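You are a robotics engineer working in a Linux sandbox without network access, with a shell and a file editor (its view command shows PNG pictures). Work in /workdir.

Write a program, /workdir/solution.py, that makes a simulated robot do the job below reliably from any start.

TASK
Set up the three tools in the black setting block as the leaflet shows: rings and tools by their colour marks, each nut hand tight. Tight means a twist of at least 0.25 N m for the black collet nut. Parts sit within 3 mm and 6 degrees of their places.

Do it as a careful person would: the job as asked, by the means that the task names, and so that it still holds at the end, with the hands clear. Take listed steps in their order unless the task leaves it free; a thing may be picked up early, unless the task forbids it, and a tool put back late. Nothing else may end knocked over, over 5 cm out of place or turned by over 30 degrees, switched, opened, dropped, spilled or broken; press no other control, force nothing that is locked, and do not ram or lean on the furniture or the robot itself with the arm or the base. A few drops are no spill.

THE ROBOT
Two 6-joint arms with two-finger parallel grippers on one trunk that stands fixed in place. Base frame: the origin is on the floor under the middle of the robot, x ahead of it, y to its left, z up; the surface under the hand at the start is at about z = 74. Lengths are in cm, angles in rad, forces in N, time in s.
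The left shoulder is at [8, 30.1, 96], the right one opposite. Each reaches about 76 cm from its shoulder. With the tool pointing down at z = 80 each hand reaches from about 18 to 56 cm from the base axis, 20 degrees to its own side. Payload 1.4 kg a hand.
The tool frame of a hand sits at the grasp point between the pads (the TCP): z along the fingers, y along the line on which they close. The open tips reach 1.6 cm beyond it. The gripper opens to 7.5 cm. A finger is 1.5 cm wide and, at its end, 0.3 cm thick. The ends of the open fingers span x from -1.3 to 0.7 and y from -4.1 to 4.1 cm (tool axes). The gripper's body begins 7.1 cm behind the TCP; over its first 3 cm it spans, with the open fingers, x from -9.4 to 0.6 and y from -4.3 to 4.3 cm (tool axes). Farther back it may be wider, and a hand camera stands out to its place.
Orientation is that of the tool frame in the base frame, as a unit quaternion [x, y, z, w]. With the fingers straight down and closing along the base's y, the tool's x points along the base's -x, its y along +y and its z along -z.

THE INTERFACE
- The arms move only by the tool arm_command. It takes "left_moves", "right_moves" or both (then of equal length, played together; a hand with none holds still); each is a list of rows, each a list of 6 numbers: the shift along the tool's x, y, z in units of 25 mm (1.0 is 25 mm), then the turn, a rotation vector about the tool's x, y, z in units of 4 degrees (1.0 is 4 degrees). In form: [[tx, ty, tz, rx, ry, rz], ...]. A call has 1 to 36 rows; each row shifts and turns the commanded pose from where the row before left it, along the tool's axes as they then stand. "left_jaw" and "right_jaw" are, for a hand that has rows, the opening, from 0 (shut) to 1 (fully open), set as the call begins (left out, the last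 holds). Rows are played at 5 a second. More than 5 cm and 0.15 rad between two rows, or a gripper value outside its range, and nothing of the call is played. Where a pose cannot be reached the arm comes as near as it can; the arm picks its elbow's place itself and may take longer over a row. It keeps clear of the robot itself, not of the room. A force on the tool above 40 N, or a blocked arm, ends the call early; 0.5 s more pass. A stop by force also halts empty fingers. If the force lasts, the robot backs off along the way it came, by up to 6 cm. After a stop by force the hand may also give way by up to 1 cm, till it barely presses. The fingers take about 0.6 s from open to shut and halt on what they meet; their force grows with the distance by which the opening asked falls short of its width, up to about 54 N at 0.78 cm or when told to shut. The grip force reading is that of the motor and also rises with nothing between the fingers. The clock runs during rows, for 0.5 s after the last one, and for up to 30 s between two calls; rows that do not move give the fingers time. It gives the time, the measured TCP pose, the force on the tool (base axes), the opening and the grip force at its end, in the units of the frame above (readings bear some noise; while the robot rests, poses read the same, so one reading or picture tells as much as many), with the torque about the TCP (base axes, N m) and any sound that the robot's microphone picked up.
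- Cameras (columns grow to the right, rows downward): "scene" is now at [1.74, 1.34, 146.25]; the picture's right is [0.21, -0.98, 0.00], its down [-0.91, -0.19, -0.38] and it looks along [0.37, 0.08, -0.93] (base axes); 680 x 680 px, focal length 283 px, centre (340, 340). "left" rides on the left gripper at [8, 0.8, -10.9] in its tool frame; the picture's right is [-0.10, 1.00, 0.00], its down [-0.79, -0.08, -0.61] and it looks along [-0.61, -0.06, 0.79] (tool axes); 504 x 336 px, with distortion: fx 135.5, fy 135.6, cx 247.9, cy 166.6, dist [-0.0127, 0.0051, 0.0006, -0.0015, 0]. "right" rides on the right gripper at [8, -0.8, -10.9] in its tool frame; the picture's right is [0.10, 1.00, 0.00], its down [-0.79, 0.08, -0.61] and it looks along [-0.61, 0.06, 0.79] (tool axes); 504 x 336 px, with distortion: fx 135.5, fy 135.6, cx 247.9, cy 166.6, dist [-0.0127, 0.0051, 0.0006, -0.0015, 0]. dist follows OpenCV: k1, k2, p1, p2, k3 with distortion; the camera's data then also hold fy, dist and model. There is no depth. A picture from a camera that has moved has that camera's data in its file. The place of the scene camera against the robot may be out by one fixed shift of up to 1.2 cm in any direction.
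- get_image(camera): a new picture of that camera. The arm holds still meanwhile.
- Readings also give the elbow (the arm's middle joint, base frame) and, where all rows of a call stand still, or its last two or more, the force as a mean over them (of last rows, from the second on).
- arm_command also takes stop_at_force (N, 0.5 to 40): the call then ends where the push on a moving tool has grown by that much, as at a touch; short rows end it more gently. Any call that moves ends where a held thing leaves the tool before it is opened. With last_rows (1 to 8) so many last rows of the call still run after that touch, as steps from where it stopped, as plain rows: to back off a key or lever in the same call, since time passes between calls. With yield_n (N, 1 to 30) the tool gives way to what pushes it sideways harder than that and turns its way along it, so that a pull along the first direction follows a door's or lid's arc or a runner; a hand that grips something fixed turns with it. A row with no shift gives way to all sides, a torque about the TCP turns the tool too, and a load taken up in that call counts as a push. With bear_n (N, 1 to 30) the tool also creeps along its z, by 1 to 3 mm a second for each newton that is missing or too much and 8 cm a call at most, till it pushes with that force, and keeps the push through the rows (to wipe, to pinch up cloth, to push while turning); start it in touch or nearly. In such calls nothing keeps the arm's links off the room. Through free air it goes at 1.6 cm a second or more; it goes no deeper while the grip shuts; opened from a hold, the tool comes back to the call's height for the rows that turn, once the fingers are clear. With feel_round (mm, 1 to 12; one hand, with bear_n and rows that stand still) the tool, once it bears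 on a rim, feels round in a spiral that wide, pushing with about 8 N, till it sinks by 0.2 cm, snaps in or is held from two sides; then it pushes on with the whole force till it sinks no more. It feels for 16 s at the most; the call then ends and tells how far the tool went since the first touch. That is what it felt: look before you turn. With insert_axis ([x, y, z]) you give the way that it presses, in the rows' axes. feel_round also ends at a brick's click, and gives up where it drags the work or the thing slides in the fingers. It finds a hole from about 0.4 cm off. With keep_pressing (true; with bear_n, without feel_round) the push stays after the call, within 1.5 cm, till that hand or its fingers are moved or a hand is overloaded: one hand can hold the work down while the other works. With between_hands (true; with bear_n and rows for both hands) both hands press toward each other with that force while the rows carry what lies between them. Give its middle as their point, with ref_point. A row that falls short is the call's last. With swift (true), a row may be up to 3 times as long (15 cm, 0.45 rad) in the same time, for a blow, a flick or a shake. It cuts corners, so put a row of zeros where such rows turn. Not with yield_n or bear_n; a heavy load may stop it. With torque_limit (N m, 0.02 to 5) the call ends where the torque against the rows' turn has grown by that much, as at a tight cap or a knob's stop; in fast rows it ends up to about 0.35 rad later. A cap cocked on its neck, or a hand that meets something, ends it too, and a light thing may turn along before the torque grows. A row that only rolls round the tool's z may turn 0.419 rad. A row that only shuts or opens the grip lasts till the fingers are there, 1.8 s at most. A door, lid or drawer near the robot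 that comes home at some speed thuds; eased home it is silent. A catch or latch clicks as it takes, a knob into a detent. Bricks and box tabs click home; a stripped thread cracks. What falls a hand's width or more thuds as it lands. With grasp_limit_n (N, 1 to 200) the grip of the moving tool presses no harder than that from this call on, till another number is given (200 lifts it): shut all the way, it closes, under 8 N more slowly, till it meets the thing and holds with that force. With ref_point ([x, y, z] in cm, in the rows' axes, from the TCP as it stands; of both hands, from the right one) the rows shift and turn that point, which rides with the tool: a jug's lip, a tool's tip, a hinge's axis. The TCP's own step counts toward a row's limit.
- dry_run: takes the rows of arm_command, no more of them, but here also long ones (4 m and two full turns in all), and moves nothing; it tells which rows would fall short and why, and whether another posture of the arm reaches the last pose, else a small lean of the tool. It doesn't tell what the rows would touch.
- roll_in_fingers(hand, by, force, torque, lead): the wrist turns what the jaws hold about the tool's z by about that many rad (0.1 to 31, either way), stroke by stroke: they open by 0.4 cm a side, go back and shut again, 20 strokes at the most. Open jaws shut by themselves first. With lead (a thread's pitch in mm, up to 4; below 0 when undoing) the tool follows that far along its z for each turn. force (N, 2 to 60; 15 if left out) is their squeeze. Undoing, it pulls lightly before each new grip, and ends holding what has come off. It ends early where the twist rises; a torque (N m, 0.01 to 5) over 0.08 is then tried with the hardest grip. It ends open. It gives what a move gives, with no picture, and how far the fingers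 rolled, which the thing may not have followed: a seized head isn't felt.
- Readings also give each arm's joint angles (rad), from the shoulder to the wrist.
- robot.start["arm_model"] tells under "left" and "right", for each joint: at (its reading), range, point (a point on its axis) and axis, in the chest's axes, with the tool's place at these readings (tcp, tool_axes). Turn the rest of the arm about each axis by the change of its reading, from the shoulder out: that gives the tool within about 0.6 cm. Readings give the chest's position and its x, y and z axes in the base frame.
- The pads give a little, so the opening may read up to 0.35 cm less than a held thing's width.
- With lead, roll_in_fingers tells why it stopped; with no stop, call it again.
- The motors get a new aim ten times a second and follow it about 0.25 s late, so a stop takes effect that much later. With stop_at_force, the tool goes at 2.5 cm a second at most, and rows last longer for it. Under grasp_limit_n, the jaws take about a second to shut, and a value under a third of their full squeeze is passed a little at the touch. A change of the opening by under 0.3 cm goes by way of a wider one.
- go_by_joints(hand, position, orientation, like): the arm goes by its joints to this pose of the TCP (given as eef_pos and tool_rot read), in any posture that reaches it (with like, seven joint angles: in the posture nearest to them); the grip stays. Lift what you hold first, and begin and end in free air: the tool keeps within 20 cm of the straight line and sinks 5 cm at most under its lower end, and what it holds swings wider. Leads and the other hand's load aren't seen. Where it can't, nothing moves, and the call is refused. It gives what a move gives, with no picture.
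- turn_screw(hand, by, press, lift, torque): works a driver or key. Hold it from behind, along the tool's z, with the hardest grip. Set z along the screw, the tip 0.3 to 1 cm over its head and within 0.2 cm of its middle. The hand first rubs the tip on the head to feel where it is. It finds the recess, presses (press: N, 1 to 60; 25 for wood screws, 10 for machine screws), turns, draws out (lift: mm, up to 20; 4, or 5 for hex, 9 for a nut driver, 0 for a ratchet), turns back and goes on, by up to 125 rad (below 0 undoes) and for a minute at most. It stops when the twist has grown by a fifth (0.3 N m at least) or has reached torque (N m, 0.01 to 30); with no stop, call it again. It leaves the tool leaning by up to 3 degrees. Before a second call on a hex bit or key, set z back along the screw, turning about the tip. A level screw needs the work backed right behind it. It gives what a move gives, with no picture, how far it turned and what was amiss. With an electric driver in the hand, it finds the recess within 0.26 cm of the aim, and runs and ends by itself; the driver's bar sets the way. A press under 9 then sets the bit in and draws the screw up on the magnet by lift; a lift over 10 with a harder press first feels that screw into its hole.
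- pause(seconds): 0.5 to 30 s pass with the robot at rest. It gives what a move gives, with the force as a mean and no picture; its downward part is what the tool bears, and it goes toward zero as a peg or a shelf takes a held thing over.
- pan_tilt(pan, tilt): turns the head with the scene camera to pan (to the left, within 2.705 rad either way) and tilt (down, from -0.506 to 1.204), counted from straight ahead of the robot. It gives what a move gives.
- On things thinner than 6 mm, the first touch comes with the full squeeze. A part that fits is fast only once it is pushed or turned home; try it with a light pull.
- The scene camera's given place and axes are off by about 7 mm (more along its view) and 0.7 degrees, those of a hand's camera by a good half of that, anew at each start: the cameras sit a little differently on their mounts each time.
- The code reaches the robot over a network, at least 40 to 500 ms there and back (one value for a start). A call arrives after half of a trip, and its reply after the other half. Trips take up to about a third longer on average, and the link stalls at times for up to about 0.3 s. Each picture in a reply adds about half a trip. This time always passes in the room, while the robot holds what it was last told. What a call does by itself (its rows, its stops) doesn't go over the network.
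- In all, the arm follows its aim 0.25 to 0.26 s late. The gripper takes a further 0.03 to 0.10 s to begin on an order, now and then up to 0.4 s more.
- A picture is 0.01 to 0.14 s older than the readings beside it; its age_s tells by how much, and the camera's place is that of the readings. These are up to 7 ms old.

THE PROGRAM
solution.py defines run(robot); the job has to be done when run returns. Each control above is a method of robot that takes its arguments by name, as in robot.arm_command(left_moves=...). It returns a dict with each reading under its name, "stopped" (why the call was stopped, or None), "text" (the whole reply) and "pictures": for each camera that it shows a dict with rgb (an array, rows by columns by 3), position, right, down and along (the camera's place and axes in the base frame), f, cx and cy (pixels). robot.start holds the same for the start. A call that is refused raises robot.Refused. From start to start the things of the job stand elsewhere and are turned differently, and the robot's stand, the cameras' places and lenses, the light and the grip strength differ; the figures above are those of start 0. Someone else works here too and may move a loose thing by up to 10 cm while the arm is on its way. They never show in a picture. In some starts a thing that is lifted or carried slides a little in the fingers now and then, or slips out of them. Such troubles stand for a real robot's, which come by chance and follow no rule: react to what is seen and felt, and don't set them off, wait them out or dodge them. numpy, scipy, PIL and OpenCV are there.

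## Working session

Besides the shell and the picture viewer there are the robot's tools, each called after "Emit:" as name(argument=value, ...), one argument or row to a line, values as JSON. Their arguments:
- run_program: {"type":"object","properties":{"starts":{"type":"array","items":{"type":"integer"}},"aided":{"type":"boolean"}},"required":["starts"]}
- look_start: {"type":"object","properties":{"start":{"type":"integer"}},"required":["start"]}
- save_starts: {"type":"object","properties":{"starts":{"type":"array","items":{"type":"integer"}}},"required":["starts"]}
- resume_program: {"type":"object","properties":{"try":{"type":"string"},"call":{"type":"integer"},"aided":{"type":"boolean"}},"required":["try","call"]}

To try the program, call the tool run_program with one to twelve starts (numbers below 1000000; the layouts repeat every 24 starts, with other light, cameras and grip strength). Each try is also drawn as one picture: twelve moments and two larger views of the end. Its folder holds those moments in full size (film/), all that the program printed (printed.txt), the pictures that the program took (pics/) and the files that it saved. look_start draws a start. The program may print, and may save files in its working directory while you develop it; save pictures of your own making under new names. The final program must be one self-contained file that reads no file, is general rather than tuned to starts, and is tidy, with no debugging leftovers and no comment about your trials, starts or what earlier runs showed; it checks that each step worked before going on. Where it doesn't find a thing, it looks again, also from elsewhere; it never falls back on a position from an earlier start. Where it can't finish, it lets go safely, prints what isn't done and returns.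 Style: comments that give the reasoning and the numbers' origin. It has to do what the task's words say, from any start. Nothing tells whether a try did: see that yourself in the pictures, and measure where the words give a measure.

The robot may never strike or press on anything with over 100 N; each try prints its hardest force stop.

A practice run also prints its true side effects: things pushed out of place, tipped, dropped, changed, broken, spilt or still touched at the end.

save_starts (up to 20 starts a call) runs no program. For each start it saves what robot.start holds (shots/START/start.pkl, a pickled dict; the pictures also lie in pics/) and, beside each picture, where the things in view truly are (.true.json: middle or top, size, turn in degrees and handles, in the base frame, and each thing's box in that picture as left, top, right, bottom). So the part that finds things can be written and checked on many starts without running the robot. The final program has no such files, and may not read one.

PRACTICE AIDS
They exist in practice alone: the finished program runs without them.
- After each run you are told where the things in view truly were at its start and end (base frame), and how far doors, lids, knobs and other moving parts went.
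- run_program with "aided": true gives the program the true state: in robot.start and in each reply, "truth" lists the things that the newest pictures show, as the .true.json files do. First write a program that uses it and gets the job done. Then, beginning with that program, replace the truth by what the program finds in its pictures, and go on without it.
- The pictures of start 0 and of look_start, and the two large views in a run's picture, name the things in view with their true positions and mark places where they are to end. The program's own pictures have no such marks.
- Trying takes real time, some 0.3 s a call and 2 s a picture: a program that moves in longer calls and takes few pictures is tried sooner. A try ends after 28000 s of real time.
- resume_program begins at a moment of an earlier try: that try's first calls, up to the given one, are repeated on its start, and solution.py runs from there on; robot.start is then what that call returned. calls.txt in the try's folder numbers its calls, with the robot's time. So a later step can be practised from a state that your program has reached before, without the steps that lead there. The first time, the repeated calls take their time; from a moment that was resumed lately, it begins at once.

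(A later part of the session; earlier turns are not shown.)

```bash
cd /workdir; cat src/a_kin.py src/b_see.py src/c_arm.py
```

```text
"""Set up three tools in the setting block as the leaflet shows: chucks, rings, collets, nuts, tools.

The arms read a few degrees off, so the block itself serves as the measure: each picture is fitted to its
edges, and the arms' errors are worked out from those fits. All poses are 4 x 4 matrices in that
corrected frame (cm, rad); most functions also take stacks of them.
"""
import cv2
import numpy as np
from scipy.optimize import linear_sum_assignment
from scipy.spatial.transform import Rotation

HANDS = ("left", "right")
SIDE = {"left": 1.0, "right": -1.0}
EX, EY, EZ = np.eye(3)
TABLE = 74.0


class Trouble(Exception):
    """A step could not be done as planned."""


# ---------------------------------------------------------------------------------------------
# Poses and kinematics

def rot(v):
    return cv2.Rodrigues(np.asarray(v, float))[0]


def rotvec(R):
    return Rotation.from_matrix(R).as_rotvec()


def about(axis, angle):
    """The turn about the x, y or z axis (0, 1, 2)."""
    R, i, j = np.zeros(np.shape(angle) + (3, 3)), (axis + 1) % 3, (axis + 2) % 3
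    c, s = np.cos(angle), np.sin(angle)
    R[..., axis, axis], R[..., i, i], R[..., j, j], R[..., j, i], R[..., i, j] = 1, c, c, s, -s
    return R


def pose(R=np.eye(3), p=np.zeros(3)):
    T = np.zeros(np.broadcast_shapes(np.shape(R)[:-2], np.shape(p)[:-1]) + (4, 4))
    T[..., :3, :3], T[..., :3, 3], T[..., 3, 3] = R, p, 1
    return T


def inv(T):
    return np.linalg.inv(T)


def apply(T, P):
    return np.asarray(P, float) @ T[..., :3, :3].swapaxes(-1, -2) + (T[:3, 3] if T.ndim == 2 else T[..., None, :3, 3])


def shifted(T, by):
    return pose(T[..., :3, :3], T[..., :3, 3] + by)


def raised(T, height):
    return shifted(T, np.multiply.outer(height, EZ))


def spun(T, angle):
    """The pose turned about its own z."""
    return T @ pose(about(2, angle))


def nudged(T, x):
    """The pose turned about its own origin by x[:3] and shifted by x[3:], both in the outer frame."""
    return pose(rot(x[:3]) @ T[..., :3, :3], T[..., :3, 3] + x[3:])


def difference(A, B):
    """The nudge that takes pose B to pose A."""
    return np.r_[rotvec(A[:3, :3] @ B[:3, :3].T), A[:3, 3] - B[:3, 3]]


def attitude(heading, lean):
    """Tool axes with the closing line level and the fingers leaning out toward the heading."""
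    return about(2, heading) @ about(1, np.pi - lean)


# The arm's links and joint ranges, from robot.start["arm_model"]. The TCP lies CRANK off the roll axis.
UPPER, FORE, FORE_RISE = 26.4, np.hypot(24.5, 6.0), np.arctan2(6.0, 24.5)
WRIST, HAND, CRANK = 7.4, 16.63, 4.4
SHOULDER = {hand: np.array([6.0, 30.0 * SIDE[hand], 96.0]) for hand in HANDS}
Q_LOW = np.array([-2.583, -1.536, 0.035, -1.536, 0.035, -2.059])
Q_HIGH = np.array([3.019, 2.059, 3.054, 1.536, 3.107, 2.059])


def chain(hand, q):
    """Points and axes of the six joints, and the tool's pose."""
    s, q = SIDE[hand], np.moveaxis(q, -1, 0)
    R1 = about(2, -s * q[0])
    p2 = SHOULDER[hand] + 2.0 * R1[..., 0]
    p3 = p2 + UPPER * (R1 @ about(1, q[1]))[..., 2]
    p4 = p3 + FORE * (R1 @ about(1, q[1] + q[2] - np.pi / 2 - FORE_RISE))[..., 0]
    R4 = R1 @ about(1, q[1] + q[2] + q[3] - np.pi / 2)
    p5 = p4 + WRIST * R4[..., 0]
    R5 = R4 @ about(2, s * (q[4] - np.pi / 2))
    R = R5 @ about(0, -s * q[5]) @ about(1, np.pi / 2)
    points = np.array([p2 - 2.0 * R1[..., 0], p2, p3, p4, p5, p5])
    axes = np.array([-s * R1[..., 2], R1[..., 1], R1[..., 1], R1[..., 1], s * R4[..., 2], -s * R5[..., 0]])
    return points, axes, pose(R, p5 + HAND * R[..., 2] + CRANK * R[..., 0])


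def forward(hand, q):
    return chain(hand, q)[2]


def inverse(hand, T):
    """Joint angles for a tool pose, with the elbow up; NaN beyond the arm's length."""
    s, R = SIDE[hand], T[..., :3, :3]
    x, y, z = np.moveaxis(T[..., :3, 3] - HAND * R[..., 2] - CRANK * R[..., 0] - SHOULDER[hand], -1, 0)
    heading = np.arctan2(y, x)
    L = about(2, -heading) @ R
    swing, pitch = np.arcsin(np.clip(L[..., 1, 2], -1, 1)), np.arctan2(-L[..., 2, 2], L[..., 0, 2])
    r, h = np.hypot(x, y) - 2.0 - WRIST * np.cos(pitch), z + WRIST * np.sin(pitch)
    c = (r * r + h * h - UPPER ** 2 - FORE ** 2) / (2 * UPPER * FORE)
    bend = np.arccos(np.where(np.abs(c) <= 1, c, np.nan))
    lift, elbow = np.arctan2(r, h) - np.arctan2(FORE * np.sin(bend), UPPER + FORE * c), bend + FORE_RISE
    X = about(2, -swing) @ about(1, -pitch) @ L
    return np.stack([-s * heading, lift, elbow, pitch + np.pi / 2 - lift - elbow,
                     np.pi / 2 + s * swing, -s * np.arctan2(X[..., 2, 1], X[..., 1, 1])], axis=-1)


def leeway(q):
    """How far a posture is from the nearest joint's end or a straight elbow (rad); negative where out of reach."""
    low = np.maximum(Q_LOW, (-9, -9, FORE_RISE + 0.15, -9, 0.25, -9))   # the wrist, too, whips round near its ends
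    high = np.minimum(Q_HIGH, (9, 9, 2.65, 9, np.pi - 0.25, 9))         # folded further, the arm meets its shoulder
    return np.nan_to_num(np.minimum(q - low, high - q).min(axis=-1), nan=-1.0)


# ---------------------------------------------------------------------------------------------
# Pictures, and fitting outlines to their edges

WOOD = np.array([1.24, 1.0, 0.74], np.float32)   # every picture is balanced to give the bench this colour
DARK, BRIGHT = (-1, -1, -1), (1, 1, 1)


def sample(image, uv):
    """The image's channels at these pixels."""
    flat = np.clip(uv, -9.0, 999.0).astype(np.float32).reshape(-1, 2)
    n, width = len(flat), 1000                                          # remap takes maps of limited size only
    grid = np.concatenate([flat, np.zeros((width - n % width, 2), np.float32)]).reshape(-1, width, 2)
    out = cv2.remap(image, grid, None, cv2.INTER_LINEAR, borderMode=cv2.BORDER_REPLICATE)
    return out.reshape(-1, image.shape[2])[:n].reshape(uv.shape[:-1] + image.shape[2:])


class Shot:
    """One picture with its camera. `C` is the camera's pose (axes: right, down, along)."""

    def __init__(self, picture):
        self.C = pose(np.array([picture[k] for k in ("right", "down", "along")]).T, picture["position"])
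        self.focal = np.array([picture["f"], picture.get("fy", picture["f"])])
        self.centre = np.array([picture["cx"], picture["cy"]]) - 0.5    # pixel middles lie at whole numbers
        self.dist = picture.get("dist")
        self.image = cv2.GaussianBlur(np.asarray(picture["rgb"], np.float32), (0, 0), 0.6)
        self.clear = np.ones(self.image.shape[:2], bool)                # False where the robot hides the room
        self.softened, self.materials = {}, None

    def hide(self, pieces):
        """Mask convex pieces that stand between the camera and the room."""
        mask = np.zeros(self.clear.shape, np.uint8)
        for P in pieces:
            if ((P - self.C[:3, 3]) @ self.C[:3, 2] > 0.3).all():
                cv2.fillConvexPoly(mask, cv2.convexHull(np.clip(self.project(P), -2000, 2000).astype(np.int32)), 1)
        self.clear = self.clear & (cv2.dilate(mask, np.ones((5, 5))) == 0)

    def balance(self):
        """Take out the camera's brightness and colour cast, by the wood that fills most of the bench."""
        x, y = np.meshgrid(np.arange(28.0, 76.0, 1.5), np.arange(-60.0, 60.0, 1.5))
        P = np.c_[x.ravel(), y.ravel(), np.full(x.size, TABLE)]
        rgb = self.sample(self.project(P[self.sees(P)])) if self.sees(P).any() else np.zeros((0, 3))
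        wood = rgb[(rgb[:, 0] > 1.25 * rgb[:, 2]) & (rgb[:, 0] < 2.6 * rgb[:, 2]) & (rgb[:, 1] > 25)]
        level = np.median(wood, axis=0) if len(wood) > 30 else self.image.mean() * WOOD
        self.image *= (WOOD / level).astype(np.float32)

    def project(self, P, C=None):
        C = self.C if C is None else C
        X = (np.asarray(P, float) - C[:3, 3]) @ C[:3, :3]
        z = np.maximum(X[..., 2], 1e-2)
        x, y = X[..., 0] / z, X[..., 1] / z
        if self.dist is not None:
            k1, k2, p1, p2 = self.dist[:4]
            r2 = np.minimum(x * x + y * y, 6.0)
            g = 1 + k1 * r2 + k2 * r2 * r2
            x, y = (x * g + 2 * p1 * x * y + p2 * (r2 + 2 * np.minimum(x * x, 6.0)),
                    y * g + 2 * p2 * x * y + p1 * (r2 + 2 * np.minimum(y * y, 6.0)))
        return np.stack([x, y], axis=-1) * self.focal + self.centre

    def open_at(self, uv, margin=3):
        h, w = self.clear.shape
        u, v = uv[..., 0], uv[..., 1]
        inside = (u > margin) & (u < w - 1 - margin) & (v > margin) & (v < h - 1 - margin)
        return inside & self.clear[np.clip(v, 0, h - 1).astype(int), np.clip(u, 0, w - 1).astype(int)]

    def sees(self, P, C=None):
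        C = self.C if C is None else C
        return self.open_at(self.project(P, C)) & ((P - C[:3, 3]) @ C[:3, 2] > 1.0)

    def sample(self, uv, blur=0):
        if blur and blur not in self.softened:
            self.softened[blur] = cv2.GaussianBlur(self.image, (0, 0), blur)
        return sample(self.softened[blur] if blur else self.image, uv)


class Outline:
    """Points on the edges of a model, each with the edge's direction, the way out of the thing, and
    the colour by which the thing differs from what lies beyond (zero: either way round)."""

    def __init__(self):
        self.P, self.along, self.out, self.step = (np.zeros((0, 3)) for _ in range(4))

    def add(self, P, along, out, step):
        step = np.asarray(step, float)
        step = step / np.maximum(np.linalg.norm(step, axis=-1, keepdims=True), 1e-9)
        for name, value in zip(("P", "along", "out", "step"), (P, along, out, step)):
            setattr(self, name, np.vstack([getattr(self, name), np.broadcast_to(value, np.shape(P))]))

    def line(self, a, b, n, out, step):
        a, b = np.array(a, float), np.array(b, float)
        share = 0.07 + 0.86 * (np.arange(n) + 0.5) / n                  # corners are blurred: keep off them
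        self.add(a + np.outer(share, b - a), (b - a) / np.linalg.norm(b - a), out, step)

    def keep(self, mask):
        self.P, self.along, self.out, self.step = self.P[mask], self.along[mask], self.out[mask], self.step[mask]
        return self

    def placed(self, T):
        other = Outline()
        other.add(apply(T, self.P), self.along @ T[:3, :3].T, self.out @ T[:3, :3].T, self.step)
        return other

    def drawn(self, shot, C=None):
        """Pixel, outward normal and visibility of each point."""
        uv = shot.project(self.P, C)
        t = shot.project(self.P + 0.05 * self.along, C) - uv
        normal = t[:, ::-1] * [-1, 1] / (np.linalg.norm(t, axis=1, keepdims=True) + 1e-9)
        outward = ((shot.project(self.P + 0.05 * self.out, C) - uv) * normal).sum(axis=1)
        return uv, normal * np.where(outward < 0, -1, 1)[:, None], shot.sees(self.P, C)

    def contrast(self, difference):
        """How well colour differences across the edges (points on the first axis) agree with the model."""
        step = self.step.reshape((len(self.P),) + (1,) * (difference.ndim - 2) + (3,))
        return np.where(step.any(axis=-1), (difference * step).sum(axis=-1), np.linalg.norm(difference, axis=-1))

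    def match(self, shot, C, reach):
        """The strongest fitting edge within `reach` px across each point: indices, pixels, normals."""
        uv, normal, ok = self.drawn(shot, C)
        offsets = np.arange(-reach - 1, reach + 1.01, 0.5)
        across = uv[:, None] + offsets[:, None] * normal[:, None]
        side = 0.8 * (normal[:, ::-1] * [-1, 1])[:, None]
        profile = (shot.sample(across - side) + shot.sample(across) + shot.sample(across + side)) / 3
        g, offsets = self.contrast(profile[:, :-2] - profile[:, 2:]), offsets[1:-1]
        best = np.argmax((g * (1 - 0.3 * (offsets / reach) ** 2))[:, 1:-1], axis=1) + 1
        a, b, c = (g[np.arange(len(g)), best + k] for k in (-1, 0, 1))
        shift = offsets[best] + 0.25 * (a - c) / np.minimum(a - 2 * b + c, -1e-6)
        ok &= (b > 0.03) & (b >= a) & (b >= c)                          # 0.03 is about twice the grain
        return np.nonzero(ok)[0], (uv + shift[:, None] * normal)[ok], normal[ok]


def robust_fit(residuals, x, mean, information, scale, sigma=0.7, rounds=3):
    """Gauss-Newton on pixel residuals with Cauchy weights and a Gaussian prior. Neighbouring edge points
    err together, so `sigma` is set well above the 0.25 px by which they scatter."""
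    for _ in range(rounds):
        r = residuals(x)
        J = np.array([(residuals(x + 1e-4 * e) - r) / 1e-4 for e in np.eye(len(x))]).T
        weight = 1 / (1 + (r / scale) ** 2) / sigma ** 2
        H = J.T @ (J * weight[:, None]) + information
        x = x - np.linalg.solve(H, J.T @ (weight * r) + information @ (x - mean))
    return x, np.linalg.inv(H), residuals(x)


def fit_camera(shot, outline, C0, covariance):
    """Fit a camera's pose to an outline, from the belief C0 with that covariance.
    Returns the nudge, its covariance, and the share of the visible points that lie on an edge."""
    information = np.linalg.inv(covariance)
    uv, normal, visible = outline.drawn(shot, C0)
    if visible.sum() < 12:
        return np.zeros(6), covariance, 0.0

    def refine(x, reaches):
        for reach in reaches:
            index, found, n = outline.match(shot, nudged(C0, x), reach)
            x, cov, r = robust_fit(
                lambda v: ((shot.project(outline.P[index], nudged(C0, v)) - found) * n).sum(axis=1),
                x, np.zeros(6), information, reach / 4)
        return x, cov, (np.abs(r) < 0.8).sum() / max(shot.sees(outline.P, nudged(C0, x)).sum(), 12)

    draws = np.random.default_rng(0).standard_normal((1500, 6)) @ np.linalg.cholesky(covariance).T
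    spread = np.mean([np.median(np.abs(shot.project(outline.P[visible], nudged(C0, x)) - uv[visible]))
                      for x in draws[:10]])
    if spread < 1.0:
        return refine(np.zeros(6), (4, 2, 2))
    # Too unsure for a local search: score poses drawn from the belief on a blurred picture first.
    scores = []
    for x in draws:
        p = shot.project(outline.P, nudged(C0, x))
        g = outline.contrast(shot.sample(p - 2.5 * normal, 2.0) - shot.sample(p + 2.5 * normal, 2.0))
        scores.append(np.clip(g, -0.2, 0.2)[shot.open_at(p)].sum())
    starts = [np.zeros(6)] + list(draws[np.argsort(scores)[-5:]])
    return max((refine(x, (7, 4, 3, 2, 2)) for x in starts), key=lambda fit: fit[2])


# The setting block and the bench round it, measured in hand-camera pictures. Origin: on the bench
# under the middle bore. The block is bolted down with its length along y, the red place on the left.
COLOURS = ("red", "yellow", "green")
BORE_Y = {"red": 10.0, "yellow": 0.0, "green": -10.0}
BLOCK_TOP = 4.0
PAINT = {"red": (0.85, 0.35, 0.35), "yellow": (0.75, 0.65, 0.1), "green": (0.3, 0.85, 0.4)}


def ring_of(n):
    angle = np.linspace(0, 2 * np.pi, n, endpoint=False)
    return np.c_[np.cos(angle), np.sin(angle), np.zeros(n)]


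def bench_outline(origin, eye, empty=COLOURS):
    """The fixed edges that a camera at `eye` can see; `empty` names the bores that hold nothing."""
    x, y, z = eye - origin
    o = Outline()
    for colour, m in BORE_Y.items():
        if x < -6.0:
            for s in (1, -1):
                o.line((-4.13, m + 2.57 * s, 1.2), (-4.13, m + 2.57 * s, 3.66), 4, s * EY, PAINT[colour])
            for h, s in ((1.2, -1), (3.66, 1)):
                o.line((-4.13, m - 2.57, h), (-4.13, m + 2.57, h), 7, s * EZ, PAINT[colour])
        if colour in empty:
            u = ring_of(20)
            u = u[np.abs(u[:, 0]) < 0.75]                               # the rest lies behind the lugs
            o.add(2.37 * u + (0, m, BLOCK_TOP), np.cross(EZ, u), u, DARK)
    if x < 3.9:
        for a, b in ((-14, -12), (-7.5, -2.5), (2.5, 7.5), (12, 14)):
            o.line((3.91, a, 4.04), (3.91, b, 4.04), 4, EX + EZ, DARK)
    if x < -4.8:
        o.line((-4.81, -16.4, 0), (-4.81, 16.4, 0), 30, -EX - EZ, DARK)
    for s in (1, -1):
        if y * s > 16.4:
            o.line((-4.8, 16.41 * s, 0), (4.8, 16.41 * s, 0), 8, s * EY, DARK)
        if 14.5 - y * s > 0.9 * (z - BLOCK_TOP):
            o.line((-0.8, 14.48 * s, 4.04), (3.9, 14.48 * s, 4.04), 6, s * EY + EZ, DARK)
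        for tape in (40.89, -40.99):                                    # the yellow tapes, 1.9 cm wide
            o.line((-22, tape + 0.96 * s, 0), (30, tape + 0.96 * s, 0), 24, s * EY, (0.1, 0.25, -1))
    if x > -23.5:
        o.line((-24.54, -70, 0), (-24.54, 70, 0), 50, -EX, (1, 0.5, -0.3))   # the bench's front edge
    return o.placed(pose(p=origin))


def leaflet_outline():
    """The leaflet, from the middle of its lower edge: 42 cm wide, it rises 26.5 cm over a depth of 14.6."""
    o = Outline()
    o.line((0, -21, 0.1), (0, 21, 0.1), 30, -EX - EZ, (0.2, 0.5, 1))
    o.line((14.6, -21, 26.5), (14.6, 21, 26.5), 20, EX + EZ, (1, 1, 0.3))
    for s in (1, -1):
        o.line((0, 21 * s, 0.1), (14.6, 21 * s, 26.5), 24, s * EY, BRIGHT)
    return o


def slide(outline, shots, middle, reach, turns=(0.0,)):
    """Where on the bench an outline fits best, within `reach` (x, y) of a point."""
    shifts = np.mgrid[-reach[0]:reach[0]:0.6, -reach[1]:reach[1]:0.6, 0:1].reshape(3, -1).T
    scores = np.zeros((len(turns), len(shifts)))
    for k, turn in enumerate(turns):
        placed = outline.placed(pose(about(2, turn), middle))
        for shot in shots:
            uv, across = shot.project(placed.P[:, None] + shifts), 2.0 * placed.drawn(shot)[1][:, None]
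            g = placed.contrast(shot.sample(uv - across, 1.5) - shot.sample(uv + across, 1.5))
            scores[k] += (np.clip(g, -0.2, 0.2) * shot.open_at(uv)).sum(axis=0)
    k, best = np.unravel_index(np.argmax(scores), scores.shape)
    return pose(about(2, turns[k]), middle + shifts[best])


def find_block(shot):
    """Where the block's origin lies, by sliding the bench's outline over the scene picture."""
    middle = np.array([55.0, 0.0, TABLE])
    return slide(bench_outline(np.zeros(3), shot.C[:3, 3] - middle), [shot], middle, (20, 40))[:3, 3]


# ---------------------------------------------------------------------------------------------
# The hands

OPEN = 7.5
# Edges of the left hand as its camera sees them (the right hand is the mirror image), triangulated at
# several openings: which finger (0: the motor behind them), two ends, the way out along y, points.
# A finger's y counts outward from its pad.
HAND_EDGES = ((-1, (0.58, 0.28, 1.20), (0.56, 0.60, -0.51), 1, 6), (-1, (0.59, 0.63, -1.07), (0.59, 2.17, -4.73), 1, 14),
              (1, (0.56, 0.31, 1.22), (0.57, 0.61, -0.48), 1, 6), (1, (0.57, 0.67, -1.06), (0.57, 1.83, -3.84), 1, 10),
              (-1, (-1.18, 0.0, 0.84), (-3.73, 0.12, -2.12), -1, 14), (1, (-1.15, 0.0, 0.84), (-3.64, 0.14, -2.02), -1, 14),
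              (0, (-3.70, 2.65, -10.06), (-3.76, 2.72, -13.51), 1, 8), (0, (-3.76, -2.75, -10.09), (-3.73, -2.75, -13.52), -1, 8))
# A finger's sections from the tip back: z, how far it reaches along -x, its thickness. Its front is at x = 0.6.
FINGER = ((1.6, 0.9, 0.3), (0.4, 1.55, 0.45), (-0.8, 2.6, 0.7), (-2.0, 3.65, 1.1), (-3.3, 4.8, 1.65),
          (-4.6, 9.4, 2.2), (-6.0, 9.4, 2.9))


def hand_outline(hand, opening):
    outline = Outline()
    for finger, a, b, out, n in HAND_EDGES:
        mirror, slide = np.array([1, (finger or 1) * SIDE[hand], 1]), abs(finger) * opening / 2 * EY
        outline.line((a + slide) * mirror, (b + slide) * mirror, n, out * EY * mirror, DARK)
    return outline


def hand_pieces(opening):
    """Corners of the convex pieces of a hand that its own camera sees, in tool axes."""
    pieces = [np.array([(x, s * (opening / 2 + y), z) for z, back, thick in FINGER[k:k + 2]
                        for x in (0.6, -back) for y in (0, thick)])
              for s in (1, -1) for k in range(len(FINGER) - 1)]
    for (x0, x1), half, (z0, z1) in (((-1.0, 0.6), 4.0, (-7.1, -5.8)), ((-9.4, 0.0), 4.4, (-8.5, -7.0)),
                                     ((-7.0, -2.5), 2.8, (-15.5, -8.5))):
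        pieces.append(np.array([(x, y, z) for x in (x0, x1) for y in (-half, half) for z in (z0, z1)]))
    return pieces


def hand_balls(hand, opening):
    """Balls (x, y, z, radius) that enclose a hand and its wrist. Those behind the fingers are 0.5 cm oversize."""
    z, back, thick = np.array(FINGER)[::-1].T
    balls = [(9.0, 0.8 * SIDE[hand], -12.2, 2.5), (-CRANK, 0, -12.0, 4.3), (-CRANK, 0, -HAND, 5.5), (-CRANK, 0, -20.0, 5.5)]
    balls += [(x, 0, -12.5, 1.7) for x in (1.0, 3.5, 6.0)]
    balls += [(x, y, -7.4, 2.1) for x in (-8.0, -CRANK, -0.8) for y in (-3, 0, 3)]
    for level in np.arange(1.35, -6.0, -0.7):
        reach, radius = np.interp(level, z, back), max(np.interp(level, z, thick) / 2, 0.25)
        balls += [(x, s * (opening / 2 + radius), level, radius) for s in (1, -1)
                  for x in np.linspace(0.6 - radius, radius - reach, int(reach / (radius + 0.6)) + 2)]
    return np.array(balls)


# ---------------------------------------------------------------------------------------------
# What an arm's readings truly mean

# Unknowns of one arm and their spread: six joint offsets, the backlash of six joints, and a turn and
# shift each of the shoulder and of the tool. The shoulder's shift takes up the scene camera's error too.
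ARM_SPREAD = np.r_[[0.035] * 6, [0.002] * 6, [0.02] * 3, [1.5] * 3, [0.01] * 3, [0.2] * 3]
# What these leave unexplained is about 0.2 degrees and 0.7 mm at the tool, and changes with the posture.
LOCAL_SPREAD = np.r_[[0.0035] * 3, [0.07] * 3]
# Friction lets each joint rest this far behind its command (rad), measured by stepping to and fro.
PLAY = np.radians([0.25, 0.75, 0.7, 0.5, 0.45, 0.4])
STIFFNESS = np.array([80.0, 80.0, 80.0, 10.0, 10.0, 10.0])             # N m per rad, from the sag under a chuck


def lever(point):
    """Carries a small turn and shift (see `nudged`) to a place that lies `point` away."""
    A = np.eye(6)
    A[3:, :3] = np.cross(np.eye(3), point).T
    return A


def between(A, B, step, turn):
    """Poses on the straight way from A (left out) to B."""
    d = difference(B, A)
    n = int(max(np.linalg.norm(d[3:]) / step, np.linalg.norm(d[:3]) / turn)) + 1
    return [nudged(A, d * k / n) for k in range(1, n + 1)]


def reading(reply, hand):
    return pose(Rotation.from_quat(reply[hand + "_tool_rot"]).as_matrix(), reply[hand + "_eef_pos"])


class Arm:
    def __init__(self, hand, start):
        self.hand = hand
        self.shoulder = pose(p=SHOULDER[hand])
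        self.aim = reading(start, hand)
        self.mount = inv(self.aim) @ Shot(start["pictures"][hand]).C
        self.theta, self.covariance = np.zeros(24), np.diag(ARM_SPREAD ** 2)
        self.sightings = []
        self.way = np.zeros(6)                # -1 to 1: the way each joint last moved
        self.bias, self.play = np.zeros(6), PLAY.copy()
        self.force, self.exerted = np.zeros(3), np.zeros(3)             # asked of the hand, and so far ramped up
        self.part, self.hold = None, None     # what the hand holds, and its pose in tool axes
        self.taken = None                     # the pose and place that it came from, and the tool's pose there
        self.read(start)
        self.wanted, self.local, self.local_q = self.q, np.zeros(6), self.q

    def read(self, reply):
        self.q = np.delete(reply[self.hand + "_joint angles"], 2)       # the third reading is always zero
        self.opening = reply[self.hand + "_opening"]

    def target(self, way):
        """The pose to command for the wanted readings. Each joint is led by its sag, by its play in this way,
        and by the stretch of its spring that gives the force asked of the hand."""
        points, axes, T = chain(self.hand, self.wanted)
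        stretch = np.cross(axes, T[:3, 3] - points) @ self.exerted / 100 / STIFFNESS
        return forward(self.hand, np.clip(self.wanted + self.bias + self.play * way + stretch, Q_LOW, Q_HIGH))

    def commands(self, route):
        """Commanded poses, from the present one on, for as much of a route as one call holds. That much is
        taken off the route."""
        poses = [self.aim]
        while route and len(poses) < 31:
            self.way = np.clip(self.way + (route[0] - self.wanted) / 0.0015, -1, 1)
            self.exerted = self.exerted + np.clip(self.force - self.exerted, -2.0, 2.0)    # 2 N a row is gentle
            self.wanted = route.pop(0)
            poses += between(poses[-1], self.target(self.way), 4.8, 0.145)      # just within a row's limits
        # An arm that ends a call 0.22 rad behind its command counts as blocked, and a chuck far out sags that
        # much. There the three lifting joints are eased to where their friction helps to bear it.
        if np.linalg.norm(difference(poses[-1], forward(self.hand, self.wanted))[:3]) > 0.17:
            poses += poses[-1:] * 3 + [self.target(np.r_[self.way[0], 0.5, 0.5, 0.5, self.way[4:]])]
        return poses

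    def route(self, poses):
        """The readings for a list of true poses."""
        route, way, last = [], self.way, self.wanted
        for T in poses:
            q = self.joints(T, way)
            if not (np.all(q > Q_LOW) and np.all(q < Q_HIGH)):
                raise Trouble("a pose lies beyond the %s arm's reach" % self.hand)
            way = np.clip(way + (q - last) / 0.0015, -1, 1)
            last = self.joints(T, way)
            route.append(q if np.isnan(last).any() else last)
            last = route[-1]
        return route

    def feel_friction(self):
        """After a move in free air, put what each joint fell short down to its sag and its play."""
        short = (self.wanted - self.q) * (np.abs(self.way) > 0.99)
        self.bias = np.clip(self.bias + 0.75 * short, -0.045, 0.045)
        self.play = np.clip(self.play + 0.15 * short * self.way, 0.4 * PLAY, 2 * PLAY)
        self.wanted = self.q

    def ends(self, theta):
        base = self.shoulder @ pose(rot(theta[12:15]), theta[15:18]) @ inv(self.shoulder)
        return base, pose(rot(theta[18:21]), theta[21:24])

    def model(self, q, way, theta):
        """The tool's true pose by the model, and how it changes with the unknowns."""
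        points, axes, T = chain(self.hand, q + theta[:6] + theta[6:12] * way)
        base, tool = self.ends(theta)
        T, points, axes = base @ T @ tool, apply(base, points), axes @ base[:3, :3].T
        joints = np.hstack([axes, np.cross(axes, T[:3, 3] - points)]).T
        return T, np.hstack([joints, joints * way, lever(T[:3, 3] - points[0]), np.kron(np.eye(2), T[:3, :3])])

    def local_at(self, q):
        """The last picture's leftover error holds for postures within about 0.4 rad of its own."""
        return self.local * np.exp(-np.sum((q - self.local_q) ** 2) / 0.4 ** 2)

    def true(self, q=None):
        q = self.q if q is None else q
        return nudged(self.model(q, self.way, self.theta)[0], self.local_at(q))

    def roughly(self, q):
        """True poses for a stack of readings, to within 2 mm."""
        base, tool = self.ends(self.theta)
        return base @ forward(self.hand, q + self.theta[:6]) @ tool

    def joints(self, T, way=0.0):
        """The readings at which the tool truly stands at T; NaN beyond the arm's length."""
        base, tool = self.ends(self.theta)
        offsets = self.theta[:6] + self.theta[6:12] * way
        q = inverse(self.hand, inv(base) @ T @ inv(tool)) - offsets
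        if T.ndim == 2 and not np.isnan(q).any():
            q = inverse(self.hand, inv(base) @ nudged(T, -self.local_at(q)) @ inv(tool)) - offsets
        return q

    def camera(self):
        """The belief about the camera's pose, and its covariance."""
        J, T = self.model(self.q, self.way, self.theta)[1], self.true()
        A = lever(T[:3, :3] @ self.mount[:3, 3])
        return T @ self.mount, A @ (J @ self.covariance @ J.T + np.diag((1.5 * LOCAL_SPREAD) ** 2)) @ A.T

    def learn(self, C, covariance):
        """Take in a measured camera pose, and fit the unknowns anew to all that has been measured."""
        T = C @ inv(self.mount)
        A = lever(T[:3, 3] - C[:3, 3])
        local = np.diag(LOCAL_SPREAD ** 2)
        self.sightings = self.sightings[:8] + self.sightings[8:][-50:]  # the first ones span the whole bench
        self.sightings.append((self.q, self.way.copy(), T, np.linalg.inv(A @ covariance @ A.T + local)))
        for _ in range(2):
            H, g = np.diag(ARM_SPREAD ** -2.0), -self.theta / ARM_SPREAD ** 2
            for k, (q, way, seen, information) in enumerate(self.sightings):
                predicted, J = self.model(q, way, self.theta)
                r = difference(seen, predicted)
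                weight = 1 / (1 + r @ information @ r / 30) if len(self.sightings) > 8 else 1.0
                H += weight * J.T @ information @ J
                g += weight * J.T @ information @ r
            self.covariance = np.linalg.inv(H)
            self.theta = self.theta + self.covariance @ g
        left_over = difference(T, self.model(self.q, self.way, self.theta)[0])
        self.local, self.local_q = local @ self.sightings[-1][3] @ left_over, self.q
```

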